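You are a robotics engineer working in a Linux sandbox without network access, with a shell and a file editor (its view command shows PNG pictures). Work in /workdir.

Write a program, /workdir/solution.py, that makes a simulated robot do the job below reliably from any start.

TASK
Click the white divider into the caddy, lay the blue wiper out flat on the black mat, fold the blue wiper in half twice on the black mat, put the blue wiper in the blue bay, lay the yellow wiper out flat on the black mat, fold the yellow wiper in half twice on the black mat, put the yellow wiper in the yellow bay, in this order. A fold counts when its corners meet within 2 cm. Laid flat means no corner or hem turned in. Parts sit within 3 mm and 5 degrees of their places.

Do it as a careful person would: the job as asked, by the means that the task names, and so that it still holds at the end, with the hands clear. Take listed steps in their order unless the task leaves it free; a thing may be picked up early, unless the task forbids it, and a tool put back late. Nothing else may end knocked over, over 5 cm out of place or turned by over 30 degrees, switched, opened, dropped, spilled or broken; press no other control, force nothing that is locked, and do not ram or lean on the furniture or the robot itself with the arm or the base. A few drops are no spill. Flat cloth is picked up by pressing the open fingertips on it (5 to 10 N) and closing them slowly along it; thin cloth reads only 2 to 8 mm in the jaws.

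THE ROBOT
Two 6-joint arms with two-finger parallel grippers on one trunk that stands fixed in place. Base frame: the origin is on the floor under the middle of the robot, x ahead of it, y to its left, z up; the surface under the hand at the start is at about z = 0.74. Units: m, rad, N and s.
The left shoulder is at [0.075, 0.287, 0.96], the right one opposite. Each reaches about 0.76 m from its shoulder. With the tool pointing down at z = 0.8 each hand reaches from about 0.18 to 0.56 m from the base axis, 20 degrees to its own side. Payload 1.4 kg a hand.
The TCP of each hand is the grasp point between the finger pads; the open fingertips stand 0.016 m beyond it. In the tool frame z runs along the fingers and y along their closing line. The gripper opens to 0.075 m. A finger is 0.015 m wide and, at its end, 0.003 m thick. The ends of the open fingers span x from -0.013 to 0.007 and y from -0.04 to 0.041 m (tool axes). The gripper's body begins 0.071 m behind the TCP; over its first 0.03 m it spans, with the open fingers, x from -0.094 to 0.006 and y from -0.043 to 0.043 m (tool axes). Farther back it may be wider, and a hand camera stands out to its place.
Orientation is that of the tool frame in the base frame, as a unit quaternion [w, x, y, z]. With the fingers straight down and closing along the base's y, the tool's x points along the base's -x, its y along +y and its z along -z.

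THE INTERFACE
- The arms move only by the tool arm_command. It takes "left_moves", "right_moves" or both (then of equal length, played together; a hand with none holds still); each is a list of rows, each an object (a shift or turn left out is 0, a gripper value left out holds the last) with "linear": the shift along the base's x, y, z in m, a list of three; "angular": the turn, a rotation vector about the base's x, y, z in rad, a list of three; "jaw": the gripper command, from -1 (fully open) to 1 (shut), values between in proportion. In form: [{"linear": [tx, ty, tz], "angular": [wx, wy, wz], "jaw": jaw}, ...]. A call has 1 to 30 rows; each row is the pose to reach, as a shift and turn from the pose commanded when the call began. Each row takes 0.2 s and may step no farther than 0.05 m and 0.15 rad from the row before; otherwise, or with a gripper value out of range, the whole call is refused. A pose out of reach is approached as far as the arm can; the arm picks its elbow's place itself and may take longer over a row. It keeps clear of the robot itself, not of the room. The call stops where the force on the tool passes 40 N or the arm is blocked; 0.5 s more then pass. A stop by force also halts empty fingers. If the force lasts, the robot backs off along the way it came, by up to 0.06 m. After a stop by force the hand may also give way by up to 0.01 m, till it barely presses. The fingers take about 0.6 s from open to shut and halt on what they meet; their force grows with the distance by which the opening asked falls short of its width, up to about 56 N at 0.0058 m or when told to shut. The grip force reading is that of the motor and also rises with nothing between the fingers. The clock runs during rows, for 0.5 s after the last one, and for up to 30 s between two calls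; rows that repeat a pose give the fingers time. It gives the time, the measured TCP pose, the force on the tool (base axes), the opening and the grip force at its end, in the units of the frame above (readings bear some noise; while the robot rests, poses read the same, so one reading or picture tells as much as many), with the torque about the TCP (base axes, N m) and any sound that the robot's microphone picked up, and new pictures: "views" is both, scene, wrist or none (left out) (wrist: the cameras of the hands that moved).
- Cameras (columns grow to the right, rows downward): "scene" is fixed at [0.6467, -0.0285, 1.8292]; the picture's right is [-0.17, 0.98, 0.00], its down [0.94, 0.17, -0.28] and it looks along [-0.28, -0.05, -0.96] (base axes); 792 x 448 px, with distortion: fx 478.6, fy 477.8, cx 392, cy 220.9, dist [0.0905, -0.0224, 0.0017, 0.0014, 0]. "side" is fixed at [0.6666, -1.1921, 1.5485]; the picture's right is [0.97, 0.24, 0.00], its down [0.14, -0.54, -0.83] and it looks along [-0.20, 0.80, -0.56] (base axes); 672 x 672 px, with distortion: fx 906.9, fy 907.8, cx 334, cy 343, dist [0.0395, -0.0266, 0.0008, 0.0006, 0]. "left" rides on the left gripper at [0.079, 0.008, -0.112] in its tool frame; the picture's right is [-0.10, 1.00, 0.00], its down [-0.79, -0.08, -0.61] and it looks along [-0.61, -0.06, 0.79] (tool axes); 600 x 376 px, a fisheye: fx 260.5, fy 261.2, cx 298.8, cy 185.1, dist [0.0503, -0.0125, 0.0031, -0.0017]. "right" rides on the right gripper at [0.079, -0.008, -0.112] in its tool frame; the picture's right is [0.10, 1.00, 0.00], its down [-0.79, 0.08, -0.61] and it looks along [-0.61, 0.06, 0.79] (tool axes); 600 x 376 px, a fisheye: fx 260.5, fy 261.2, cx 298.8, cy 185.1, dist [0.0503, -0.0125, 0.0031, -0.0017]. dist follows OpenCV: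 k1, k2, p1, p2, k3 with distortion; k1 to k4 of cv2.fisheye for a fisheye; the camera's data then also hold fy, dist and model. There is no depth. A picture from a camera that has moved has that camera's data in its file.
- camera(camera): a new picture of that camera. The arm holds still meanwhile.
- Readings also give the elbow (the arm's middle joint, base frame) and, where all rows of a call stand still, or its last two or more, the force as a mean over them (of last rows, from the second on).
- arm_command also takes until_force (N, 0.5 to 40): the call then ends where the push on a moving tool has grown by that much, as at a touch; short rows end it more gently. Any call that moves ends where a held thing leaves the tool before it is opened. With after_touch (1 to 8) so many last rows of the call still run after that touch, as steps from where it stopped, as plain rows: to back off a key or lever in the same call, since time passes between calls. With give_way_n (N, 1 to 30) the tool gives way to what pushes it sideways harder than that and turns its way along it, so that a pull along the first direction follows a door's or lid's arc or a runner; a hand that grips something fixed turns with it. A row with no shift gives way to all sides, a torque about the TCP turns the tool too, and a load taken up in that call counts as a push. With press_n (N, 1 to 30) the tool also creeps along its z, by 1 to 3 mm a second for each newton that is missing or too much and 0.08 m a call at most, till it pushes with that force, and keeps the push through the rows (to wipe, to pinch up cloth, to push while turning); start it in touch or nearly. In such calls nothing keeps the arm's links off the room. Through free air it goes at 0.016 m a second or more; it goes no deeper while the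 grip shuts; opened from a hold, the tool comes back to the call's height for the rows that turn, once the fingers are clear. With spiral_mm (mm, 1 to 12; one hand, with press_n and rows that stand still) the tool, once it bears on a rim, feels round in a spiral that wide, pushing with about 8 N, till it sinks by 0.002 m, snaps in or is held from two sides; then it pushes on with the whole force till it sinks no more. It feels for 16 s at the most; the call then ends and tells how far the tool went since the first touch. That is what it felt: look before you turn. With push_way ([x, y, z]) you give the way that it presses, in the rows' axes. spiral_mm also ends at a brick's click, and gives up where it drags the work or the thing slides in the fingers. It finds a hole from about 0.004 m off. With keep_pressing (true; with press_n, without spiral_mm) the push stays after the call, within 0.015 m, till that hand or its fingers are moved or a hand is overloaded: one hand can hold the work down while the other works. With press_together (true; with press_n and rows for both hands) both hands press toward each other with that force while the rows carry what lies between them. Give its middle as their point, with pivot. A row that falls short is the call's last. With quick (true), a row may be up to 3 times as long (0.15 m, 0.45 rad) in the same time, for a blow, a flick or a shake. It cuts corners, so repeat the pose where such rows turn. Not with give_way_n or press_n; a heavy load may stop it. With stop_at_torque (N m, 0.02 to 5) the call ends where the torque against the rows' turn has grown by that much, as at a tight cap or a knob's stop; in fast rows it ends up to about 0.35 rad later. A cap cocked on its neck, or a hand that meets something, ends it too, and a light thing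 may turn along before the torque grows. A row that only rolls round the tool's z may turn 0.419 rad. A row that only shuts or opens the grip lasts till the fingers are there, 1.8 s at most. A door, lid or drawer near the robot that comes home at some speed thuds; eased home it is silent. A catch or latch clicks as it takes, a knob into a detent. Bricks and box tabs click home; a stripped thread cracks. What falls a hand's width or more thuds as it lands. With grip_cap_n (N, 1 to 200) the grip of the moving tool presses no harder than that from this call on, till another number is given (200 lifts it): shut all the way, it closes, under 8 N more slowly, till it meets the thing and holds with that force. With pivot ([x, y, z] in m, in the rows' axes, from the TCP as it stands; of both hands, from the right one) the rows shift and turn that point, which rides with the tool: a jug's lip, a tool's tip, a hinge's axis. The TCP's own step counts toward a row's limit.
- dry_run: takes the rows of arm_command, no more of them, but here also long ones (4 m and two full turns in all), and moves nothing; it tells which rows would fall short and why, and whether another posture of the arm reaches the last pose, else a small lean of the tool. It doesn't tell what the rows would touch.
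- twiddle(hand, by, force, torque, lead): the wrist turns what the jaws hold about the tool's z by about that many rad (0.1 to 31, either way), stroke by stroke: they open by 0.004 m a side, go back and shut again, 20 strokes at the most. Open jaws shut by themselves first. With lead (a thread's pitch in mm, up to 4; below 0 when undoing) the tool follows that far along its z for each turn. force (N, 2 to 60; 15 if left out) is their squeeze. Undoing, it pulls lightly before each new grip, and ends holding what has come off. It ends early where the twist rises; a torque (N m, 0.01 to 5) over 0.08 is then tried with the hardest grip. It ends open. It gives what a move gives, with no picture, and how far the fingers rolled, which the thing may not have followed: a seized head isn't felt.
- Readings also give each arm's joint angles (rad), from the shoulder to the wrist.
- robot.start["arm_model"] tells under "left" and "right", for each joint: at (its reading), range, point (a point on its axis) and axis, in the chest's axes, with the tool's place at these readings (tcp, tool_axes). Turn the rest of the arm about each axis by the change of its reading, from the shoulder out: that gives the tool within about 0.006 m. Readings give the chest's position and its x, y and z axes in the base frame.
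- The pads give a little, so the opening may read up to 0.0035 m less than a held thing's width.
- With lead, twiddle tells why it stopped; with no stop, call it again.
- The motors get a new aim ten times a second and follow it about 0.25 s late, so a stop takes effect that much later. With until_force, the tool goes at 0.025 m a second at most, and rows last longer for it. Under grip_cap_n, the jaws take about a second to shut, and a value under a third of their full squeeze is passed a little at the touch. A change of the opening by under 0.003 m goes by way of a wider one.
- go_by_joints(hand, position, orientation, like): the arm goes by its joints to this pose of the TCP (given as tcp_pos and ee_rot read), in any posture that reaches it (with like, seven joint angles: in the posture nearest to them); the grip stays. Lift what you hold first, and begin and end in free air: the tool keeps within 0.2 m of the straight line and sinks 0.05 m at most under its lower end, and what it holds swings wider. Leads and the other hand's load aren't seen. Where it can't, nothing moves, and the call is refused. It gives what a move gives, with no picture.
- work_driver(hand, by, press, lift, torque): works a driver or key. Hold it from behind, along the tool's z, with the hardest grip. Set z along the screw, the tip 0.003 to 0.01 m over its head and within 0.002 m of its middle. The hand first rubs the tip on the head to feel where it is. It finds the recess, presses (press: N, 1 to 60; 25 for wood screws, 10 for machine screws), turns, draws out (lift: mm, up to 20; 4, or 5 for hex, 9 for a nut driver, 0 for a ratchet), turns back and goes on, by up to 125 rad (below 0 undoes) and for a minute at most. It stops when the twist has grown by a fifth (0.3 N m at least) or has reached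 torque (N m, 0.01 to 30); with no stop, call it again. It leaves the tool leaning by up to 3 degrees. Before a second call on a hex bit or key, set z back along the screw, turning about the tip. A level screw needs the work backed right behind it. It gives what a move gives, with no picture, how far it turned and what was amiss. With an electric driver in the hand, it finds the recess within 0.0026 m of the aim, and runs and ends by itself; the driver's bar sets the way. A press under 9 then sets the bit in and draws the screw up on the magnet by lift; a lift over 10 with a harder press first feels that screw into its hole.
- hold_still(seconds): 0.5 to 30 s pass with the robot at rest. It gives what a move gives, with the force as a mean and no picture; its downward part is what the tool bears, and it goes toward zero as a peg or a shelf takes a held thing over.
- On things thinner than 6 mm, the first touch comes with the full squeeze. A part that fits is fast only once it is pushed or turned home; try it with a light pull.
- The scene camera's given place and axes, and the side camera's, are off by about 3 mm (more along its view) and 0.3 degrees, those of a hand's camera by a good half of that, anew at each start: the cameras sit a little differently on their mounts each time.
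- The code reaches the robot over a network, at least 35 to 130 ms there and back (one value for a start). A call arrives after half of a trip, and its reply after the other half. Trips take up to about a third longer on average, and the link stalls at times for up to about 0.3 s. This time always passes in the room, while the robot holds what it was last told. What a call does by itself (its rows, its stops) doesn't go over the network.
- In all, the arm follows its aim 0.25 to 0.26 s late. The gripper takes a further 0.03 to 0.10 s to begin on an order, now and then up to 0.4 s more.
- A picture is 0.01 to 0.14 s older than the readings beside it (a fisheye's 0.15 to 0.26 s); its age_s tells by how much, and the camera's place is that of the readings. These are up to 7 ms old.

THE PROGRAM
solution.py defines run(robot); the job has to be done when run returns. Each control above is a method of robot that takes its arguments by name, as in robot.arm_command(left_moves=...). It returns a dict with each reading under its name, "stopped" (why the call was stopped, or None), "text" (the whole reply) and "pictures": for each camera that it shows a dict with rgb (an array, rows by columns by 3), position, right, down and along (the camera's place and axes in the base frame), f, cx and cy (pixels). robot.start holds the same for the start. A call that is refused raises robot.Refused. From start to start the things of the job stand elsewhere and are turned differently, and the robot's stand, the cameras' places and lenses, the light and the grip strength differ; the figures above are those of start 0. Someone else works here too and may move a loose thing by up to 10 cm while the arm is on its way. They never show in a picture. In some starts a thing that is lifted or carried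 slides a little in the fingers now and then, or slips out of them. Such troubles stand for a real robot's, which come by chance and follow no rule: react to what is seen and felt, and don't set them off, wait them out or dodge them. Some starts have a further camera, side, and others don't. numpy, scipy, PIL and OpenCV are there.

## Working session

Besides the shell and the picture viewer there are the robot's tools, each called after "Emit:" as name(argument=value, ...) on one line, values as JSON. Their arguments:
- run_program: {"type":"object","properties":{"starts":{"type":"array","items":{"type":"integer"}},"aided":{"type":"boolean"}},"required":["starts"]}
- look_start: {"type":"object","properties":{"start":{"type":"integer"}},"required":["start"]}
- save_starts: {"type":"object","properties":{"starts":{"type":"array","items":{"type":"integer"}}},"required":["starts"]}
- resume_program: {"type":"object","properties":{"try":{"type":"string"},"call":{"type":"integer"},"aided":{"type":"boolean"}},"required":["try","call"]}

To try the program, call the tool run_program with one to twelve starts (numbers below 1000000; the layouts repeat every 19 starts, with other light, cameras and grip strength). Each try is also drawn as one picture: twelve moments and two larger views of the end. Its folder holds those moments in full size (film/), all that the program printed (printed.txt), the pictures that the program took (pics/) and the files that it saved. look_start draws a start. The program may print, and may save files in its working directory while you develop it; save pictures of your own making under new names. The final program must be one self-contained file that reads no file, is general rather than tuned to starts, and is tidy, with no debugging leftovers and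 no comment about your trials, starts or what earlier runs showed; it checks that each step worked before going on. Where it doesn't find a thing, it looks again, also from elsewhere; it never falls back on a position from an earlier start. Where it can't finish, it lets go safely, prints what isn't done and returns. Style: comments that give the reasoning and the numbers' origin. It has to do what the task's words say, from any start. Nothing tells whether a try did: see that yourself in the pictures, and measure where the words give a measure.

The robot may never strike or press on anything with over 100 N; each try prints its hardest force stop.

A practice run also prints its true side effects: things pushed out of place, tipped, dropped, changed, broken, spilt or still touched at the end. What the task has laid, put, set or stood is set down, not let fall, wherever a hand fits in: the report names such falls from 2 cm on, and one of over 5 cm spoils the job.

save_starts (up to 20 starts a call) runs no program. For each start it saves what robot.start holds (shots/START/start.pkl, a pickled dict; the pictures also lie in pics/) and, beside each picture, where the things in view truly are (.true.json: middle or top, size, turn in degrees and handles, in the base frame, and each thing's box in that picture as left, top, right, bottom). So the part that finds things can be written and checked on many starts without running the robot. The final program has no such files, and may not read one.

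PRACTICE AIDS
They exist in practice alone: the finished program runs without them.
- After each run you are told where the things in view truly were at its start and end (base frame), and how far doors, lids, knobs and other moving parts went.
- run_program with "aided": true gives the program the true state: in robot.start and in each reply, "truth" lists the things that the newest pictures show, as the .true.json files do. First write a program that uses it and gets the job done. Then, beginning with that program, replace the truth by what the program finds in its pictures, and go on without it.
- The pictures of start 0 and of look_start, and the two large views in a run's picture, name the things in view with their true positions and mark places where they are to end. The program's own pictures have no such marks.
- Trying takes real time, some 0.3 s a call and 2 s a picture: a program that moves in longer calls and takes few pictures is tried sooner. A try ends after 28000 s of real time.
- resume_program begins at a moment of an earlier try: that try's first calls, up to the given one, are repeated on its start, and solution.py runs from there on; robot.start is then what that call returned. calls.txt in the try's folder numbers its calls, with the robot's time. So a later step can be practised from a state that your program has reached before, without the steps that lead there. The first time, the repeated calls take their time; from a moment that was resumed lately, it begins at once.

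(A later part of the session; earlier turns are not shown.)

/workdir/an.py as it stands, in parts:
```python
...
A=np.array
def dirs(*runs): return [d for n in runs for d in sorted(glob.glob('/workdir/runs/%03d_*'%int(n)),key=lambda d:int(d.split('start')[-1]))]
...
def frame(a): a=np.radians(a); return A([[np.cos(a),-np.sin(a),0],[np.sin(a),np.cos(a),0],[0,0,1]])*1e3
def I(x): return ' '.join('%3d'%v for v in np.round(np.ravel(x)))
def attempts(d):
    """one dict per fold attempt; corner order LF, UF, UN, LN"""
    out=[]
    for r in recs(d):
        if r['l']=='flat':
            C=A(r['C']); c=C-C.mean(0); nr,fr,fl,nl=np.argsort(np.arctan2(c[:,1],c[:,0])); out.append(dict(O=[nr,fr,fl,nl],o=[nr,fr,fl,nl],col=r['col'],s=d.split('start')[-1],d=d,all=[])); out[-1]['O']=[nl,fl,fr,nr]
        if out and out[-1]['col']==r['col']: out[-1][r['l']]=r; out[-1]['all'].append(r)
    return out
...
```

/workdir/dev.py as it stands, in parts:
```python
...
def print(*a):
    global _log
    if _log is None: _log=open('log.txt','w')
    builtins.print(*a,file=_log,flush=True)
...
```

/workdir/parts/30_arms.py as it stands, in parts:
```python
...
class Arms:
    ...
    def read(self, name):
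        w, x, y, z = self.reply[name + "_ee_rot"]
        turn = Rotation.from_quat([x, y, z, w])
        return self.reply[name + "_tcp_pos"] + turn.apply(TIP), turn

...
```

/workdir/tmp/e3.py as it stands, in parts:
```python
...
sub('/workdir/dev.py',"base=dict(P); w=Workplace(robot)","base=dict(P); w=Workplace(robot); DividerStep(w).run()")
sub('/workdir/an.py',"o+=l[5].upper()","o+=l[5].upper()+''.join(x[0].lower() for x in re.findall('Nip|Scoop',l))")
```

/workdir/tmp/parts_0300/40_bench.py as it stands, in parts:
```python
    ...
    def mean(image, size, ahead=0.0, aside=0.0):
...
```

```bash
cd /workdir; cat dev.py; cat an.py; cat res
```

```text
"""Development layer: loads the parts, logs to log.txt, keeps the truth."""
import glob, time, os, re, builtins, pickle, traceback
for _f in sorted(glob.glob('/workdir/parts/*.py')): exec(compile(open(_f).read(),_f,'exec'))
A=np.array
np.set_printoptions(suppress=True,linewidth=200,precision=4)
_log=None
def print(*a):
    global _log
    if _log is None: _log=open('log.txt','w')
    builtins.print(*a,file=_log,flush=True)
TRUTH={}
class Spy:
    def __init__(s,robot): s.r=robot; s.start=robot.start; s.Refused=robot.Refused; s.n=0; s.t=robot.start.get('t',0); s.keep(robot.start)
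    def keep(s,r):
        for x in r.get('truth',[]): TRUTH[x['name']]=x
    def __getattr__(s,name):
        def f(**kw):
            t0=time.time(); r=getattr(s.r,name)(**kw); s.n+=1; s.keep(r)
            if name=='arm_command':
                who='/'.join(x.name for x in traceback.extract_stack()[:-1] if x.name not in('play','g','<module>','_run_code','_run_module_as_main','run','move'))[-26:]
                o=''
                for h in HANDS:
                    if h+'_moves' in kw: o+=' | %s %s F%s gap %.1f g%.0f'%(h[0],r[h+'_tcp_pos'],r.get(h+'_mean force',r[h+'_force']),r[h+'_finger_gap']*1e3,r[h+'_grasp_force'])
                print('#%d %s t%.0f(+%.1f)'%(s.n,who,r['t'],r['t']-s.t)+o); s.t=r['t']
                for l in r['text'].split('\n'):
                    if not l.startswith(('t:','left_','right_','chest','left joints','right joints','stops so far')): print('      >>',l[:170])
            return r
        return f
_learn=Hand.learn
def learn(s,tip,turn,e,sp):
    g=s.error(tip,turn); _learn(s,tip,turn,e,sp); n=s.error(tip,turn)
    print('   look',s.name[0],np.degrees(n[:3]).round(1),(n[3:]*1e3).round(1),'change',np.degrees(n[:3]-g[:3]).round(1),((n-g)[3:]*1e3).round(1),'sd %.1f'%(np.sqrt(np.diag(sp)[3:].max())*1e3))
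Hand.learn=learn
def guard(f):
    def g(robot):
        try: f(Spy(robot))
        except Exception: print(traceback.format_exc()); builtins.print('EXC')
    return g
def seed(): return int(re.search(r'start(\d+)',os.getcwd()).group(1))
def own(name): return A(TRUTH[name+' wiper']['own_corners'])
def show(n):
    t=TRUTH.get(n+' wiper')
    if t: print('   TRUTH',n,t['own_corners'],t['lies_open'],t['top_z'])
_n=[0]
def save(im,label=''):
    im=np.ascontiguousarray(np.clip(im,0,255).astype(np.uint8)); cv2.putText(im,label,(4,im.shape[0]-6),0,0.45,(255,255,255),1)
    _n[0]+=1; cv2.imwrite('s%03d.png'%_n[0],im[:,:,::-1]); print('SNAP',_n[0],label)
import json
def d_mask(f,name):
    v=(f[...,2]-f[...,0])/(f[...,2]+f[...,0]+20); return v>0.25 if name=='blue' else v<-0.38
def runno(): return int(re.search(r'(\d+)_start',os.getcwd()).group(1))
def must(ok):
    if not ok: raise Trouble('short')
def fix_start(robot):
    if 'arm_model' not in robot.start: robot.start['arm_model']=pickle.load(open('/workdir/shots/%d/start.pkl'%(seed()%19),'rb'))['arm_model']
def spread(C): return max(norm(A(p)-q) for p in C for q in C)*1e3
HOOK={}
def DEBUG(what,s,*a):
    if what in HOOK: HOOK[what](s,*a)
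LAST=[None]; _ov=Workplace.overview
def ov(s): LAST[0]=_ov(s); return LAST[0]
Workplace.overview=ov
def rec(s,label,im=None,**kw):
    t=TRUTH.get('%s wiper'%s.colour); _n[0]+=1; d=dict(i=_n[0],l=label,col=s.colour,call=s.arms.robot.n,t=s.arms.reply['t'],gap=[s.arms.gap(h) for h in HANDS],sq=[s.arms.squeeze(h) for h in HANDS],**kw)
    if t: d.update(C=A(t['own_corners'])+s.bench.mat-TRUTH['black mat']['top'],open=t['lies_open'],top=t['top_z'])
    if im is not None: d['im']='p%03d.jpg'%_n[0]; cv2.imwrite(d['im'],np.clip(im,0,255).astype(np.uint8)[...,::-1],[1,92])
    with open('rec.jsonl','a') as f: f.write(json.dumps(d,default=lambda x:np.round(x,4).tolist())+'\n')
    print('REC',_n[0],label)
def keep(s,c,label):
    pickle.dump((dict(c,rgb=np.clip(c['rgb'],0,255).astype(np.uint8)),dict(TRUTH),s.bench.__dict__),open('k%03d_%s_%s.pkl'%(_n[0],s.colour,label),'wb'))
def top(s,m=None,r=0.25,px=300):
    m=s.bench.mat+[0,0.03+0.15*(s.outline is not None and s.outline.middle[1]>s.bench.mat[1]+0.2),0] if m is None else m
    v=TopView(LAST[0],m-r,m+r,0.746,2*r/px); im=np.clip(v.rgb,0,255).astype(np.uint8)
    if s.colour+' wiper' in TRUTH:
        for p in own(s.colour)+s.bench.mat-TRUTH['black mat']['top']: cv2.circle(im,tuple(np.round(v.cell(p)).astype(int)),1,(255,0,0),-1)
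    return im
_see=Handling.see
def see(s):
    o=_see(s)
    if isinstance(s,(LayFlat,ShakeOut)): q=Quad(o); rec(s,'see',top(s),share=o.share,sides=q.sides,blunt=q.bluntness,wav=q.waviness,Q=q.corners); keep(s,LAST[0],'see')
    return o
Handling.see=see
def quadrec(l,r): return lambda s,q:(rec(s,l,top(s,q.middle,r),share=s.outline.share,sides=q.sides,blunt=q.bluntness,wav=q.waviness,Q=q.corners,angle=q.angle),keep(s,LAST[0],l))
def wrist(l,h='right',crop=np.s_[20:320,130:470]): return lambda s,*a:rec(s,l,s.arms.picture(h)['rgb'][crop]*1.3,tip=s.arms.where(h)[0])
def closeup(s,q):
    quadrec('fold2',0.12)(s,q); a=s.arms; k=q.corners[0]; yaw=q.angle+45
    a.travel({'right':s.hand['right'].pose(at(k+toward(yaw)*0.06,MAT_Z+0.035),yaw,30)},gap=OPEN,views='wrist'); c=a.look('right'); x,y=np.clip(project(c,k),70,[530,300]).astype(int)
    rec(s,'close',cv2.resize(c['rgb'][y-70:y+70,x-70:x+70]*1.3,None,fx=2,fy=2),Q=q.corners); keep(s,c,'close')
def tips(s,c,h): rec(s,'tips_'+h[0],c['rgb'][40:300,120:480]*1.3,tip=c['hand'][0]); h=='right' and keep(s,c,'tips')
_pp={}
def _scooped(s,G):
    for h in G:
        if s.arms.gap(h)<0.0008 or isinstance(s,Stow): rec(s,'scoop_'+h[0],s.arms.picture(h)['rgb'][40:260,190:410]*1.3)
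HOOK.update(flat=quadrec('flat',0.19),fold1=quadrec('fold1',0.17),strip=quadrec('strip',0.17),fold2=closeup,tips=tips,ruck=wrist('ruck'),held=lambda s,q:rec(s,'held'),hung2=wrist('hung2'),scooped=_scooped,
    wall=wrist('wall'),stow=lambda s,c,oh:rec(s,'stow',top(s,s.bay+[0,0.15,0],0.28),oh=oh,bay=s.bay))
HOOK['in']=wrist('in')
whole=run
def watch(s,l,target=None):
    """picture from the right hand (and truth)"""
    c=s.arms.picture('right'); im=c['rgb']
    if target is not None:
        x,y=np.clip(project(c,target),110,[490,266]).astype(int); im=im[y-110:y+110,x-110:x+110]
    rec(s,l,im); res(s,l)
def res(s,l):
    C=own(s.colour)[s.order]; C=spun(C-at(C[0],0.743),-getattr(s,'ang',0)); print('RES %-8s'%l,' | '.join('%4d %4d %3d'%tuple(c) for c in C*1e3),'= %.0f top %.0f open %.2f'%(spread(C),TRUTH[s.colour+' wiper']['top_z']*1e3-743,TRUTH[s.colour+' wiper']['lies_open']))
def order(s):
    C=own(s.colour); i=np.argsort(-C[:,0]); f,n=i[:2],i[2:]; s.order=[*f[np.argsort(-C[f,2])],*n[np.argsort(C[n,2])]]

def stage(l,h='right'): return lambda s,*a:(rec(s,l,s.arms.picture(h)['rgb'][0:300,130:470]),hasattr(s,'order') and res(s,l))
def free(s,cam,h,c):
    x,y=np.clip(project(cam,c),80,[520,296]).astype(int); im=cam['rgb'].copy(); cv2.circle(im,tuple(project(cam,c).round().astype(int)),1,(255,0,0),-1); rec(s,'free_'+h[0],im[y-80:y+80,x-80:x+80],corner=c); keep(s,cam,'free_'+h[0])
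    if h=='right' and hasattr(s,'order'): res(s,'free'); print('RES   seen',((c-own(s.colour)[s.order[0]]-s.bench.mat+TRUTH['black mat']['top'])*1e3).round())
def fold2_bed(robot,**kw):
    fix_start(robot); s=SecondFold(Workplace(robot),kw.pop('col','yellow' if seed()==63 else 'blue')); P.update(kw)
    q=Quad(_see(s)); order(s); res(s,'strip')
    HOOK.update({l:stage(l) for l in('pressed','held','hung','down','open')},free=free)
    s.take(q); s.lay(q); _see(s); rec(s,'end',top(s,s.outline.middle,0.12)); res(s,'end'); return s
dev_see=_see
def nearest(s,c):
    C=own(s.colour)+s.bench.mat-TRUTH['black mat']['top']; return C[norm(C-c,axis=1).argmin()]
def mark(s,cam,h,M,offs):
  for (c,_),off in zip(M,offs):
    if s.colour+' wiper' in TRUTH: t=nearest(s,c+off); print('MARK',h[0],type(s).__name__,((c-t)[:2]*1e3).round(),((c+off-t)[:2]*1e3).round())
    if not isinstance(s,LayFlat): free(s,cam,h,c+off,'mark_')
def free(s,cam,h,c,l='free_'):
    x,y=np.clip(project(cam,c),60,[540,316]).astype(int); im=cam['rgb']*1.3; cv2.circle(im,tuple(project(cam,c).round().astype(int)),1,(255,0,0),-1); rec(s,l+h[0]+str(s.PLIES),im[y-60:y+60,x-60:x+60],corner=c); keep(s,cam,l+h[0]+str(s.PLIES))
def both(l):
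    def f(s,*a):
        if isinstance(s,Fold):
            for h in HANDS[s.PLIES-1:]: rec(s,l+'_'+h[0]+str(s.PLIES),s.arms.picture(h)['rgb'][30:270,180:420]*1.3,tip=s.arms.where(h)[0])
    return f
HOOK.update(mark=mark,free=free,held=both('held'),down=both('down'),open=both('open'))
def stow_bed(robot,col='blue',**kw):
    fix_start(robot); P.update(kw); s=Stow(Workplace(robot),col)
    if col=='yellow': s.bench.empty_bays.remove('blue')
    s.run()
    for r in map(json.loads,open('rec.jsonl')):
        C=A(r['C']); C=spun(C-at(C[0],0.743),0 if r['l'].startswith('scoop') or r['i']==1 else 90); print('RES %-8s'%r['l'],' | '.join('%4d %4d %3d'%tuple(c) for c in C*1e3),'= %.0f top %.0f'%(spread(C),r['top']*1e3-743))
def closeup(s,q):
    quadrec('fold2',0.12)(s,q); a=s.arms; k=q.corners[1]
    a.travel({'right':s.hand['right'].pose(at(k+spun([-0.03,0.05,0],q.angle),MAT_Z+0.04),q.angle+100,25)},gap=OPEN,views='wrist'); c=a.look('right'); x,y=np.clip(project(c,k),70,[530,300]).astype(int)
    rec(s,'close',cv2.resize(c['rgb'][y-70:y+70,x-70:x+70]*1.3,None,fx=2,fy=2),Q=q.corners); keep(s,c,'close')
def _down(s):
    c=s.arms.look('right'); rec(s,'down',c['rgb'][20:320,100:500]*1.3,tip=c['hand'][0],ltip=s.arms.where('left')[0]); keep(s,c,'down')
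HOOK.update(fold2=closeup,held=lambda s,q:rec(s,'held',ltip=s.arms.where('left')[0]),ruck=lambda s,q:rec(s,'ruck'),down=_down,crease=lambda s,q:s.around_tips('left',q))
def lab(robot,variants,**kw):
    """both wipers, no divider; the variant goes by start and colour"""
    P.update(most=0.2,tries=1,rounds=12,stows=4); P.update(kw); base=dict(P); w=Workplace(robot); DividerStep(w).run()
    for k,col in enumerate(BAYS):
        i=(seed()+k*(1+seed()//len(variants)%max(len(variants)-1,1)))%len(variants); P.update(base); P.update(variants[i]); print('VARIANT',col,i)
        try: fold_neatly(w,col); Stow(w,col).run(); print('Done:',col)
        except Trouble as t: print('Giving up:',t); return
def snap(s,name,*objs):
    a=s.arms; pickle.dump((s.bench.__dict__,{h:(a.hand[h].sightings,a.hand[h].weights) for h in HANDS},a.commanded,a.tint,a.grey_patch,{k:v for k,v in s.__dict__.items() if k in('order','ang','colour','outline','other')},objs),open('/workdir/tmp/state_%s.pkl'%name,'wb')); print('RES snap',name,a.robot.n)
def restore(robot,name,cls):
    fix_start(robot); b,H,c,t,g,d,objs=pickle.load(open('/workdir/tmp/state_%s.pkl'%name,'rb')); w=Workplace.__new__(Workplace); a=w.arms=Arms(robot); w.bench=Bench.__new__(Bench); w.bench.__dict__=b
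    for h in HANDS: a.hand[h].sightings,a.hand[h].weights=H[h]
    a.commanded,a.tint,a.grey_patch,a.landmarks=c,t,g,w.bench.landmarks; s=cls(w,d['colour']); s.__dict__.update(d); return (s,*objs)
def gee(s,l,h='right'):
    c=s.arms.picture(h); rec(s,l,c['rgb'][60:300,150:450]*1.3); C=spun(own(s.colour)[s.order],-s.ang)*1e3; t=spun(s.arms.where(h)[0]-s.bench.mat+TRUTH['black mat']['top'],-s.ang)*1e3
    print('RES %-8s gap %4.1f F %4.1f z %4.1f | m far %3.0f near %3.0f | len %3.0f e %3.0f | lat %3.0f %3.0f %3.0f top %.0f'%(l,s.arms.gap(h)*1e3,s.arms.push(h),t[2]-743,C[1,0]-C[0,0],C[2,0]-C[3,0],C[0,0]-C[2,0],2*(t[0]-C[:,0].mean()),*(C[1:,1]-C[0,1]),TRUTH[s.colour+' wiper']['top_z']*1e3-743))
def to_hover(s,q,up=0.055,tilt=-35,inset=0.02):
    a=s.arms; across=toward(q.angle+90); held,left=a.where('left')[0],tool(q.angle-90,LOW_TILT)
    s.carry({'left':(held+up*UP,left)},speed=0.06); right=tool(q.angle-90,tilt)
    a.travel({'right':(at(q.corners[:2].mean(0)+0.01*across,MAT_Z+0.055),right)},gap=0.074,views='wrist')
    tip,pts=s.around_tips('right',q); mid=(pts[:,0].min()+pts[:,0].max())/2
    hem=max(pts[np.abs(pts[:,0]-mid-side*0.047)<0.003,1].min(initial=0.04) for side in(1,-1))
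    spot=at(tip+spun([mid,hem+inset,0],q.angle),MAT_Z+0.012)
    a.move({'right':[(spot+h*UP,right) for h in(0.03,0)]},speed=0.05,views='wrist'); a.look('right'); gee(s,'hover'); return spot,right
def _taut(s,q):
    for h in HANDS: c=s.arms.look(h); rec(s,'taut_'+h[0],c['rgb'][20:320,60:540]*1.3,tip=c['hand'][0]); keep(s,c,'taut'+h[0])
HOOK.update(taut=_taut,crease=lambda s,q:rec(s,'crease'))
def peek(s,h,k,l,yaw=None,H=0.03,r=50):
    a=s.arms; hand=s.hand[h]; yaw=hand.bearing(k) if yaw is None else yaw
    a.travel({h:hand.pose(at(k+toward(yaw)*0.025,MAT_Z+H),yaw,25)},gap=OPEN,views='wrist'); return spot_pic(s,h,k,l,r)
def spot_pic(s,h,k,l,r=50):
    c=s.arms.look(h); x,y=np.clip(project(c,k),r,[600-r,376-r]).astype(int); rec(s,l,cv2.resize(c['rgb'][y-r:y+r,x-r:x+r]*1.4,None,fx=3,fy=3,interpolation=cv2.INTER_CUBIC))
    t=nearest(s,k); print('RES %-8s corner'%l,(spun(t-at(k,0.743),-getattr(s,'ang',0))*1e3).round(),'tip',(spun(s.arms.where(h)[0]-at(k,0.743),-getattr(s,'ang',0))*1e3).round(),'F %.1f gap %.1f'%(s.arms.push(h),s.arms.gap(h)*1e3)); return c
import json,glob,sys,numpy as np,re,cv2,os
from numpy.linalg import norm
A=np.array
def dirs(*runs): return [d for n in runs for d in sorted(glob.glob('/workdir/runs/%03d_*'%int(n)),key=lambda d:int(d.split('start')[-1]))]
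def recs(d): return [json.loads(l) for l in open(d+'/rec.jsonl')] if os.path.exists(d+'/rec.jsonl') else []
def spread(C): return max(norm(A(p)-q) for p in C for q in C)*1e3
def frame(a): a=np.radians(a); return A([[np.cos(a),-np.sin(a),0],[np.sin(a),np.cos(a),0],[0,0,1]])*1e3
def I(x): return ' '.join('%3d'%v for v in np.round(np.ravel(x)))
def attempts(d):
    """one dict per fold attempt; corner order LF, UF, UN, LN"""
    out=[]
    for r in recs(d):
        if r['l']=='flat':
            C=A(r['C']); c=C-C.mean(0); nr,fr,fl,nl=np.argsort(np.arctan2(c[:,1],c[:,0])); out.append(dict(O=[nr,fr,fl,nl],o=[nr,fr,fl,nl],col=r['col'],s=d.split('start')[-1],d=d,all=[])); out[-1]['O']=[nl,fl,fr,nr]
        if out and out[-1]['col']==r['col']: out[-1][r['l']]=r; out[-1]['all'].append(r)
    return out
def sheet(items,h=200,W=1950):
    rows=[[]]; w=0
    for it in items:
        if it is None:
            if rows[-1]: rows.append([]); w=0
            continue
        f,l=it; im=cv2.imread(f) if isinstance(f,str) else f; im=cv2.resize(im,(im.shape[1]*h//im.shape[0],h),interpolation=cv2.INTER_AREA); cv2.putText(im,l,(2,12),0,0.42,(0,0,0),3); cv2.putText(im,l,(2,12),0,0.42,(255,255,255),1)
        if w+im.shape[1]>W: rows.append([]); w=0
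        rows[-1].append(im); w+=im.shape[1]
    rows=[np.hstack(r) for r in rows if r]; W=max(r.shape[1] for r in rows); cv2.imwrite('/workdir/tmp/a.png',np.vstack([np.pad(r,((0,0),(0,W-r.shape[1]),(0,0))) for r in rows]))
def table(*runs):
    rows=[]
    print('start shear | fold1 d far,near lat far,near | same turned | lat after crease | G first,before,held,taut xL xR eL eR | end UF UN LN (lat) spread top | stowed')
    for d in dirs(*runs):
        for a in attempts(d):
            C=A(a['flat']['C'])[a['o']]; v=C[2]+C[3]-C[0]-C[1]; v/=norm(v); V=re.search('VARIANT '+a['col']+' (.)',open(d+'/log.txt').read()); o='%s%4s%s@%-3d'%(V[1] if V else '',a['s'],a['col'][0],a.get('strip',a['flat'])['call'])+I(A([C[2]-C[3]+C[1]-C[0]])@v*500)
            for s in [a[l] for l in('fold1','strip') if l in a]:
                B=frame(s['angle']+90*(s['sides'][1]>s['sides'][0])); g=lambda r:A(r['C'])[a['O']]@B; S=g(s); o+='|'+I(A([S[1]-S[0],S[2]-S[3]]).T[:2])
            G=lambda S:(S[0]-S[1]+S[2]-S[3])[0]; L=lambda l:[r for r in a['all'] if r['l']==l]
            if 'crease' in a: S=g(a['crease']); o+='|'+I(A([S[1]-S[0],S[2]-S[3]]).T[1])
            if 'taut_r' in a: o+='|'+I([G(g(r)) for r in (L('tips_r')[0],[r for r in L('tips_r') if r['gap'][1]>0.02][-1],a['held'],a['taut_r'])])+' x%d%d'%(len(L('crease')),len(L('held')))+I([2*((A(a['tips_l']['tip'])@B)[0]-g(a['tips_l'])[:,0].mean()),norm((g(a['taut_r'])-A(a['taut_r']['tip'])@B)[:,:2],axis=1)@[-.5,-.5,.5,.5]])
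            if 'fold2' in a: S=g(a['fold2']); S=S-S[0]; o+='|'+I(S[1:,0])+' ('+I(S[1:,1])+') =%2.0f %2.0f'%(spread(S/1e3),a['fold2']['top']*1e3-743)
            if 'stow' in a: o+='|'+I([spread(r['C']) for r in L('stow')][1:])
            rows.append(o)
    print('\n'.join(sorted(rows)))
def notes(*runs):
    for d in dirs(*runs):
        t=open(d+'/log.txt').read() if os.path.exists(d+'/log.txt') else open(d+'/printed.txt').read(); R=recs(d)
        ev=[re.sub(r' the |; (trying again|starting over)\.| wiper( flat| away)?|Not done.*',' ',l).strip() for l in t.split('\n') if re.match(r'(Laying|Folding|Unfolding|Putting|Divider|Giving|\w*Error)',l)]
        print(d.split('start')[-1],'done',t.count('Done:'),'sees',[sum(r['l']=='see' and r['col']==c for r in R) for c in('blue','yellow')],re.sub(' +',' ','; '.join('%s%s'%(e,' x%d'%ev.count(e) if ev.count(e)>1 else '') for e in dict.fromkeys(ev)))[:260])
def show(run,start,pat='.',h=160,col=''):
    it=[]
    for s in str(start).split(','):
        for d in [d for d in dirs(run) if s=='all' or d.endswith('start'+s.rstrip('by'))]:
            it+=[(d+'/'+r['im'],'%s %s#%d'%(d.split('start')[-1],r['l'],r['call'])) for r in recs(d) if 'im' in r and re.match(pat,r['l']) and (s[-1] not in 'by' or r['col'][0]==s[-1])]+[None]*(s!='all')
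    sheet(it,int(h))
def runs(rs,pat='.',h=200):
    it=[]
    for d in dirs(*rs.split(',')): it+=[(d+'/'+r['im'],'%s %s#%d'%(d.split('/')[-1].replace('start',''),r['l'],r['call'])) for r in recs(d) if 'im' in r and re.match(pat,r['l'])]+[None]
    sheet(it,int(h))
def folds(*runs):
    print('start flat sides shear | fold1 U-L far(al,lat) near | free Ufar-Lfar z | end rel Lfar: Ufar; Lnear; Unear = spread top | sides | stowed')
    for d in dirs(*runs):
        for a in attempts(d):
            C=A(a['flat']['C'])[a['o']]; o='%4s%s@%-3d'%(a['s'],a['col'][0],a['flat']['call'])+I(norm(np.roll(C,-1,0)-C,axis=1)*1e3-285)+' s'+I((norm(C[0]-C[2])-norm(C[1]-C[3]))*707)
            nr,fr,fl,nl=a['o']; z='held_r1' in a; O=[fr,nr,fl,nl] if z else [nl,fl,nr,fr]; o+=' Z' if z else ' M'
            s=a.get('strip') or a.get('fold1')
            if s:
                B=frame(s['angle']+(-90 if z else 90)*(s['sides'][1]>s['sides'][0])); S=A(s['C'])[O]@B; o+='|'+I((S[1]-S[0])[:2])+','+I((S[3]-S[2])[:2])
                g=lambda l:A(a[l]['C'])[O]*1e3
                if 'free_r2' in a: S=g('free_r2'); o+=' |'+I(S[1]-S[0])
                if 'fold2' in a: S=g('fold2'); S=S-[*S[0,:2],743]; o+=' |'+';'.join(I(x) for x in S[1:])+' =%3.0f %2.0f |'%(spread(S/1e3),a['fold2']['top']*1e3-743)+I(A(a['fold2']['sides'])*1e3-140)
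                if 'stow' in a: o+=' |'+I([spread(r['C']) for r in a['all'] if r['l']=='stow'][1:])
            print(o)
def flats(*runs):
    for d in dirs(*runs):
        o=d.split('start')[-1]+': '
        for l in open(d+'/log.txt'):
            if l.startswith('TEST quad'):
                v=[float(x) for x in re.findall(r'-?[\d.]+',l)]; o+='(%d)'%(v[0]*100) if v[0]<0.85 else '(k%d b%d w%d s%d)'%(285-min(v[1:5]),max(v[5:9]),v[9],v[11])
            elif l.startswith('TEST smooth'): o+=''.join(re.findall(r'\d',l.split(']')[0]))
            elif l.startswith(('TEST hang','TEST tow l','TEST tow r','TEST swivel','TEST fetch')): o+=l[5].upper()+''.join(x[0].lower() for x in re.findall('Nip|Scoop',l))
            elif l.startswith('Laying'): o+='!'
            elif re.match(r'REC \d+ flat',l): o+=' // '
        print(o)
def tips(run,n=24):
    """the worst corners of the accepted flat states"""
    it=[]
    for d in dirs(run):
        for a in attempts(d):
            r=a['flat']; Q=A(r['Q']); C=A(r['C']); im=cv2.imread(d+'/'+r['im']); m=Q.mean(0)
            for i,q in enumerate(Q):
                c=C[norm(C-q,axis=1).argmin()]; off=(C-C.mean(0))[norm(C-q,axis=1).argmin()]; inn=(norm((q-m)[:2])-norm(off[:2]))*1e3; y,x=((q+(m-q)*0.06-m)[:2]/0.38*300+150)
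                it.append((inn+c[2]*1e3-744,cv2.resize(cv2.getRectSubPix(im,(44,44),(x,y)),(160,160),interpolation=cv2.INTER_CUBIC),'%s%s.%d in%d z%d b%d'%(a['s'],a['col'][0],i,inn,c[2]*1e3-743,r['blunt'][i]*1e3)))
    it.sort(key=lambda x:-x[0]); sheet([x[1:] for x in it[:int(n)]],160)
def stages(run,start,pat='.'):
    for d in dirs(run):
        for a in attempts(d):
            if a['s']+a['col'][0] in start.split(',') or start=='all':
                for r in a['all']:
                    if re.match(pat,r['l']): print('%s %-9s'%(a['s']+a['col'][0],r['l']),' |'.join(I(c) for c in A(r['C'])[a['o']]*1e3-[0,0,743]),' '.join(k+' '+I(A(r[k])*1e3-[0,0,743]) for k in('corner','tip') if k in r))
def gees(*runs):
    print('per right look: gap z: m far,near e')
    for d in dirs(*runs):
        for a in attempts(d):
            if 'taut_r' not in a: continue
            s=a['strip']; B=frame(s['angle']); S0=A(s['C'])[a['O']]@B; V=re.search('VARIANT '+a['col']+' (.)',open(d+'/log.txt').read()); o=(V[1] if V else '')+' '+a['s']+a['col'][0]
            for r in a['all']:
                if r['l'] in('tips_r','taut_r'): S=A(r['C'])[a['O']]@B; t=A(r['tip'])@B; D=S-S0; o+=' |%d z%d: %d,%d e%d'%(r['gap'][1]*1e3,t[2]-743,(D[0]-D[1])[0],(D[2]-D[3])[0],2*(t[0]-S[:,0].mean()))
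            print(o)
if __name__=='__main__':
    os.system('date +%T'); [globals()[f](*sys.argv[2:]) for f in sys.argv[1].split('+')]
#!/bin/bash
for n in "$@"; do for d in /workdir/runs/$(printf %03d $n)_*; do echo $(basename $d); grep -A3 'Traceback' $d/log.txt | tail -1;  grep '^RES\|^   tip\|Trouble\|Error' $d/log.txt; done; done; date +%T
```

```bash
cd /workdir; python3 an.py table 223; python3 an.py table 231; python3 an.py table 217; nproc; free -g | head -2
```

```text
03:26:50
start shear | fold1 d far,near lat far,near | same turned | lat after crease | G first,before,held,taut xL xR eL eR | end UF UN LN (lat) spread top | stowed
0 124b@59  -4| -7   0  -2  -4| -7   1  -4  -2| -3  -1|  5  14  20  19 x12 -2  12|-23 -10  -4 (-10   3  10) =30 26| 21  21  21
0 128b@68  -2|  0   2   2  -3| -1   0   2  -2|  2  -1|  3  12  14  15 x12  3  11|-17 -13  -2 ( -5  -3   4) =18 26| 16  19
0 129y@187 -3| -5  -1  -1  -3| -6  -2  -2  -2| -1  -1|  3  13  15  16 x12 11  11|-28 -12   1 (-24 -13   3) =40 28| 36  31
1 125b@72  -5| -4  -1   2  -3| -4  -2   1  -1|  2   0|  4  15  12  16 x13  1   5|-14 -13  -6 ( -1  -6   0) =15 25| 15  14  16
1 129b@71  -4| -2   0   2  -5| -3  -2   1  -4|  1  -3|  2  15  15  16 x13  1   4|-17 -13 -10 (  0   1   3) =17 26| 16  17
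2 134b@65  -3| -3   2   1  -2| -3   0   1   0|  2   1|  5   5   5   5 x11 -2   3| -7 -18 -10 (  3  -1   2) =18 18| 17  17  15
3 125y@190  6|  4   7  -1  -2|  4   6  -1  -2|  0  -1|  4   0   3   2 x12  4  -2| -1 -11   0 (  0   0   5) =16 22| 17  39
3 128y@172 -1| -3   1  -1  -6| -3   0  -1  -3|  1  -3|  2  23  29  29 x12  2  11|-22 -16   3 ( -1  -4  13) =30 25| 27  31
3 134y@169  7|  5   8  -3  -4|  6   7  -2  -2| -1  -2|  2  14  16  16 x12 -1  -5| -4 -21   0 ( -5  -4   1) =23 18| 28  33
3 135b@56  -5| -5   0  -2  -5| -5  -1  -2  -4|  0  -1|  3  13  11  11 x13  1   5|-18 -34 -29 ( -6 -28 -23) =45 22| 47  52
03:26:50
start shear | fold1 d far,near lat far,near | same turned | lat after crease | G first,before,held,taut xL xR eL eR | end UF UN LN (lat) spread top | stowed
0 128b@76 -19|-17 -27   0  16
0 129y@245 -1| -1   2   2  -4| -2   0   1  -2|  2  -1|  4  13  12  12 x13 12  10|-16 -10   2 (  2  -3   8) =21 21| 17  21
0 132b@78   5|  4   4   0  -2|  4   4   0  -1|  2  -1|  2   5   9   8 x11  5  10|  1   3  26 (  0  17  33) =42 26| 42  47
1 125b@123  2|  5   1  -3  -2| 11   3  -3   3| -1   2| -1   1   0   0 x11  3  11|  1  -9  14 ( -7  21  15) =34 25| 29  43
1 129b@129  9|  9   5 -10  -1|  8   4  -9   0| -6   1| -6   6   7   7 x13 11  -5| 14 -49 -18 ( 15 -29 -25) =77 29| 73  29
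1 133b@139  1| -2   1   2   7| -2  -1   3   7|  2   5|  8   4  -1  -9 x11  4  18|-10   4   2 (  4  53  19) =57 29| 56  60
2 133y@302 -9|-14  -1   0  -3|-14  -4  -1   0| -3   2| 12  11  12  11 x11 13  11|-17 -12  -5 (  1  -7  -4) =23 19| 23  30
2 134b@79  -6|-13  -3  -3  -2|-13  -7  -3   2| -4   5|  6   3   4   3 x13  1  -1|-26 -23 -26 ( -5 -16 -16) =31 22| 31  30  31
03:26:51
start shear | fold1 d far,near lat far,near | same turned | lat after crease | G first,before,held,taut xL xR eL eR | end UF UN LN (lat) spread top | stowed
 112b@81  -8|-14  -7  -7  -1|-16 -10  -9   0| 33  43  65 (-63 -53 -46) =80 22| 76  71
 112y@198 -9| -8   2   6  -4| -9   0   4  -3| 13  14  16 ( -7  -1  10) =19 16| 16  26
 113b@92  -9|-12   1   6  -1|-12  -1   6   1| 42  15  26 (-35   2  11) =56 26| 57  38
 114b@133  5|  0   6  -6  -2| -1   6  -8  -2| 17  27  42 (-25 -13  -8) =44 29| 33  33  42
 114y@259 -8| -6   0   0  -5| -6  -3   0  -3| 19  21  45 (-16  -9  11) =47 23| 48  51
 115b@80  -6| -2   0  -1  -2| -5  -3  -6   0| 36  45  65 (-45 -31 -25) =70 30| 64  53
 115y@188  4|  3   5  -2  -2|  3   5  -2  -2
 115y@283  3|  0   2   0  -2| -1   2  -2  -2|  4  22  20 (-10  -6   1) =25 28| 24  38
 116b@98  -7| -3  -4   1  -2| -4  -6  -2   1| 20  11  17 (-15  -1   6) =27 31| 27  25
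 116y@194  4|  6   9  -3  -3|  5   9  -3  -3|  9  39  42 (-24 -29 -29) =51 27| 56  50
 118b@103 -6| -5  -1  -4  -2| -5  -6  -4   1| 15   9  14 (-11  -3   2) =19 23| 19  25
 118y@198  4|  3   7  -1  -2|  3   5  -1  -2|  5  30  16 ( -7  -9 -11) =37 21| 33  38
 119b@110 -5| -2  -3   2  -3| -3  -5   2   0| 17   9  32 (-15   1  15) =35 22| 34  37
 119y@217 -1| -3   1  -1  -2| -3  -1  -1   0| 21  16  20 (-20  -6   4) =29 25| 32  16
 120b@89 -13|-16 -15   6  11|-17 -16  -3  10| 22  14  23 (-11   5   0) =26 26| 26  28
 120y@193 -1| -5   2  -1  -1| -6   1  -1   0| 20  -5  26 ( -8  16  14) =35 20| 37  31
 121b@226  0| -3   3   0   2| -3   1   0   4
 121b@78  -3| -4  -1  -1  -3| -7  -3 -10  -1
 122b@104  8|  9   4 -17   1|  9   3 -18   3
 122b@421  2|  0   2 -10  -1|  0  -1 -12   3| 13  25  48 (-27 -12  -8) =52 24| 47  62
 122y@532  5|  4   5  -3  -4|  4   3  -2  -2
 122y@622  6|  5  11   0  -9|  5  10  -3  -8
 123b@153 -6| -4   0   0  -5| -7  -3  -6  -2| 17   9  14 (-13  12   6) =26 29| 31  23
 123y@260  5|  1   4  -4   1|  1   2  -5   3| 16  41  29 (-36 -37 -35) =56 20| 54  53
2
               total        used        free      shared  buff/cache   available
Mem:               3           0           2           0           0           3
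```

```bash
cd /workdir; python3 an.py show 231 all 'fold2|close' 230
```

```text
03:26:51
```

View /workdir/tmp/a.png

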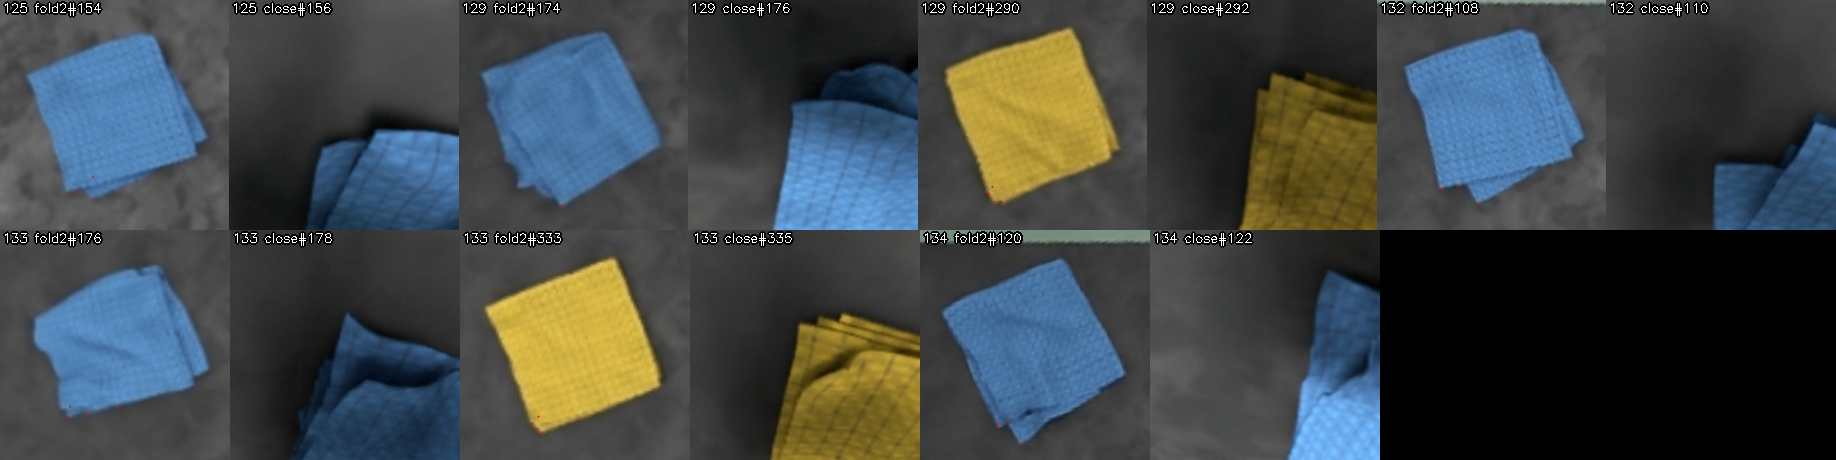

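```bash
cd /workdir; python3 an.py show 231 132b,134b,125b,133y 'tips_r|taut|hung2|down' 170; python3 an.py gees 231
```

```text
03:27:51
03:27:51
per right look: gap z: m far,near e
1 125b |74 z52: 4,1 e-4 |73 z10: 6,1 e12 |73 z10: 6,0 e14 |33 z10: 7,0 e16 |36 z10: 6,0 e11 |36 z10: 7,0 e14 |3 z11: 7,0 e14 |3 z11: 6,0 e15
1 129b |74 z55: -3,1 e-6 |74 z3: -2,1 e19 |35 z3: -2,3 e12 |35 z3: -2,2 e12 |35 z3: -3,3 e16 |2 z4: -2,10 e1 |35 z6: -4,9 e0 |35 z3: -3,9 e9 |36 z3: -3,9 e-9 |2 z6: -3,14 e-7 |35 z6: -3,13 e-8 |35 z4: -3,13 e-5 |2 z8: -3,14 e-7 |2 z8: -4,15 e-9
0 129y |73 z55: 0,0 e-8 |73 z3: 2,1 e5 |73 z3: 2,1 e6 |35 z3: 2,1 e7 |39 z2: 2,2 e6 |3 z4: 10,-2 e4 |36 z4: 11,0 e5 |36 z3: 10,0 e13 |3 z7: 12,0 e7 |35 z9: 11,0 e7 |35 z6: 11,0 e13 |3 z11: 10,0 e10 |3 z11: 9,0 e8
0 132b |74 z55: 2,0 e1 |74 z5: 2,0 e5 |74 z5: 2,0 e7 |26 z5: 2,1 e5 |35 z5: 3,2 e5 |6 z6: 4,4 e10 |3 z6: 3,4 e13
1 133b |73 z52: 4,2 e-9 |73 z5: 4,5 e2 |73 z5: 3,3 e9 |34 z5: 1,0 e15 |36 z5: 2,0 e-1 |36 z5: 2,0 e2 |7 z7: 0,-3 e3 |3 z7: -1,-8 e17
2 133y |73 z56: 0,2 e-3 |73 z5: 0,2 e2 |73 z5: 0,3 e11 |33 z5: 0,2 e11 |4 z15: 0,3 e10 |4 z15: 0,2 e11
2 134b |73 z51: -1,1 e-9 |73 z2: 0,1 e-3 |73 z2: 0,0 e3 |36 z2: 3,0 e0 |36 z2: 2,-1 e3 |4 z12: 6,-11 e-12 |35 z11: 7,-9 e-7 |35 z8: 7,-9 e2 |4 z22: 6,-9 e-5 |36 z24: 7,-9 e-4 |36 z20: 7,-9 e2 |3 z34: 7,-9 e0 |3 z34: 6,-10 e-2
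```

View /workdir/tmp/a.png

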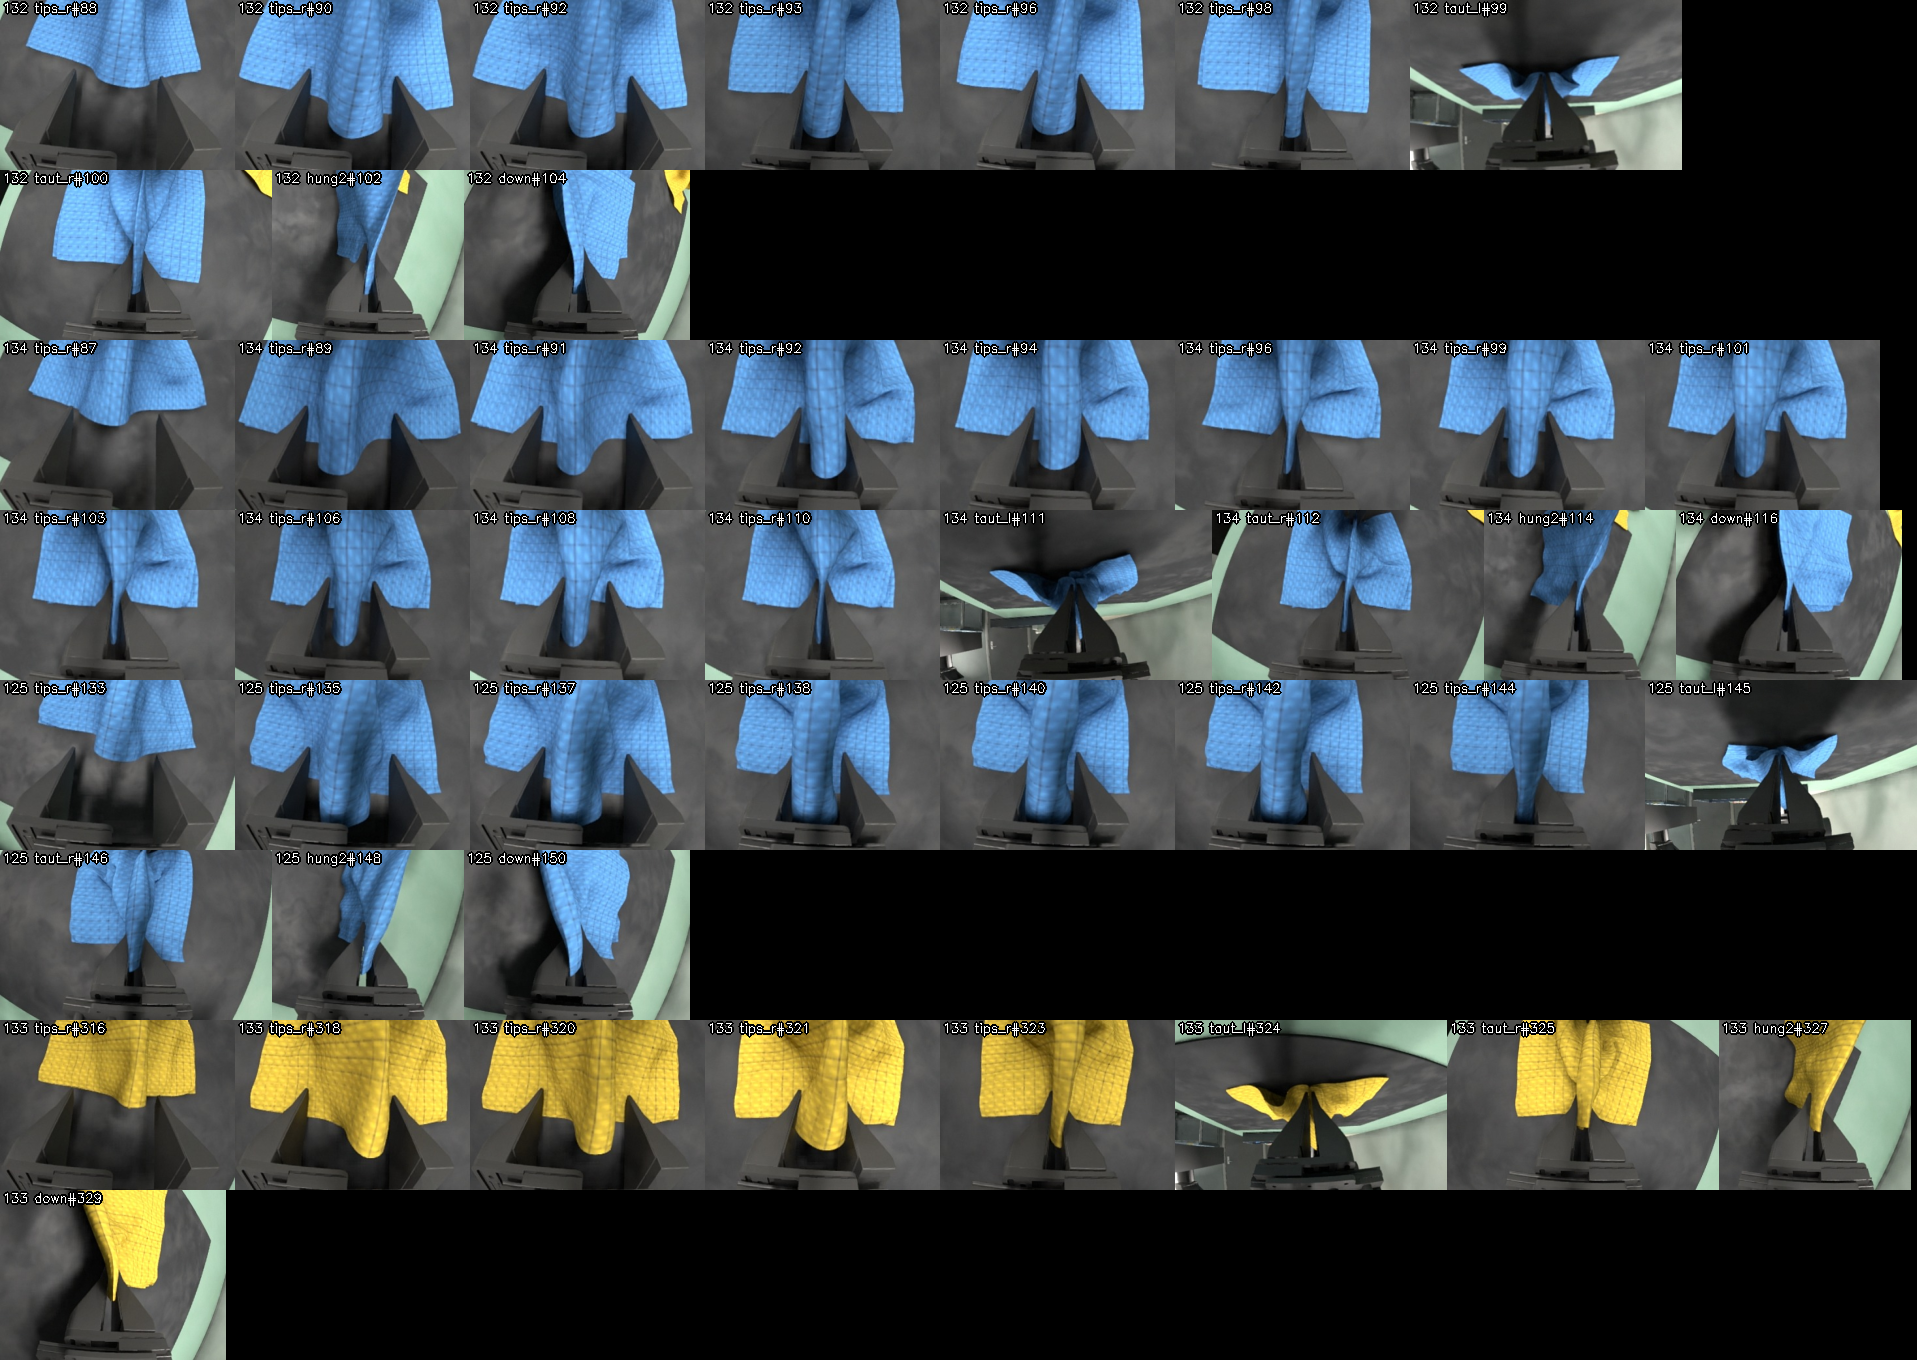

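```bash
cd /workdir; cat >> an.py.new <<'E'
E
python3 - <<'E'
import re
s=open('/workdir/an.py').read()
s=s.replace("if __name__","""def mirror(*runs):
    print('near minus far half (mean of plies), along,lat: mirror at taut | hung (+apart) | down | end || m far near: hung, down, end')
    for d in dirs(*runs):
        for a in attempts(d):
            if 'taut_r' not in a or 'fold2' not in a: continue
            B=frame(a['strip']['angle']); g=lambda l:A(a[l]['C'])[a['O']]@B; R=A(a['taut_r']['tip'])@B; Lt=A(a['taut_l']['tip'])@B; v=(Lt-R)[:2]; sp=norm(v); v/=sp; u=A([v[1],-v[0]]); V=re.search('VARIANT '+a['col']+' (.)',open(d+'/log.txt').read())
            T=(g('taut_r')-R)[:,:2]; f,n=T[:2].mean(0),T[2:].mean(0); D=lambda S:S[2:].mean(0)-S[:2].mean(0); H=g('hung2'); m=lambda x:I([x[0]-x[1],x[3]-x[2]])
            print((V[1] if V else ''),a['s']+a['col'][0],I([-(n@u)-f@u,(n-f)@v]),'|',I([-D(H)[2],D(H)[1],D(H)[0]]),'|',I(D(g('down'))[:2]),'|',I(D(g('fold2'))[:2]),'||',m(-H[:,2]),',',m(g('down')[:,0]),',',m(g('fold2')[:,0]),'| line %d span %d inset'%(np.degrees(np.arctan2(-v[0],v[1])),sp),I([f@v,n@v]),'len',I([f@u]))
if __name__""")
open('/workdir/an.py','w').write(s)
E
rm an.py.new; python3 an.py mirror 223 231
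```

```text
03:28:12
near minus far half (mean of plies), along,lat: mirror at taut | hung (+apart) | down | end || m far near: hung, down, end
0 124b  12   1 |  10  12 -23 |   5  12 |   4  12 ||  28   4 ,  24   7 ,  23   7 | line 0 span 85 inset -24 -23 len  86
1 125b  -3 -22 |   6   0 -15 |  -2  -2 |  -3  -2 ||  17   3 ,  14   6 ,  14   7 | line 0 span 95 inset -16 -38 len  79
3 125y  -1   2 |   5   1 -26 |  -5   2 |  -5   3 ||   8   6 ,   0  12 ,   1  12 | line 0 span 98 inset -26 -24 len  95
0 128b  12   3 |   8  13 -18 |   2   4 |   1   3 ||  20   5 ,  17  12 ,  17  11 | line 0 span 104 inset -19 -16 len  87
3 128y   8 -14 |  12   6 -22 |   5   6 |   4   5 ||  26  13 ,  22  19 ,  22  19 | line -1 span 95 inset -11 -25 len  93
1 129b   2  -7 |   7   7 -27 |  -2   1 |  -3   2 ||  26   4 ,  17   5 ,  17   4 | line 0 span 97 inset -22 -30 len  76
0 129y   9 -11 |  12   8 -16 |   9   7 |   8   7 ||  34   9 ,  29  13 ,  28  13 | line 0 span 97 inset -16 -27 len  89
2 134b   2  -2 |   1   2 -12 | -11  -1 | -10  -1 ||  12   6 ,   6   8 ,   7   8 | line 0 span 96 inset -19 -20 len  67
3 134y  -1  14 |   1  -1 -22 |  -8   1 |  -9   1 ||  11  17 ,   5  21 ,   4  21 | line -1 span 96 inset -30 -16 len  95
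3 135b  -2 -27 | -13 -21 -19 | -22 -22 | -22 -23 ||  20   2 ,  18   6 ,  18   6 | line 0 span 92 inset -11 -38 len  99
1 125b  13   5 |  18  14 -28 |   4  21 |   2  21 ||   5  10 ,   0  21 ,  -1  23 | line -2 span 88 inset -23 -18 len  53
1 129b -10 -40 | -25 -18 -53 | -45 -32 | -40 -34 || -12  22 , -15  33 , -14  31 | line 0 span 97 inset  13 -27 len  66
0 129y   7  -9 |  15   3  -9 |   4   0 |   4   1 ||  18   6 ,  16  13 ,  16  12 | line -1 span 89 inset -22 -31 len  60
0 132b  13  13 |  31  25 -32 |  15  24 |  14  25 ||   5  19 ,  -1  24 ,  -1  23 | line 0 span 93 inset -27 -14 len  73
1 133b  16  -7 |  30  23 -47 |  19  30 |   8  34 ||  20 -17 ,  22  -4 ,  10  -3 | line 0 span 88 inset -16 -24 len  35
2 133y  12   2 |   8  -3 -16 |   1  -5 |   0  -6 ||  22   1 ,  17   6 ,  17   7 | line 0 span 89 inset -24 -22 len  59
2 134b  -3 -10 |  -6 -14 -36 |  -9 -13 | -12 -13 ||  31  -8 ,  29  -4 ,  26  -3 | line -1 span 79 inset -14 -24 len  78
```

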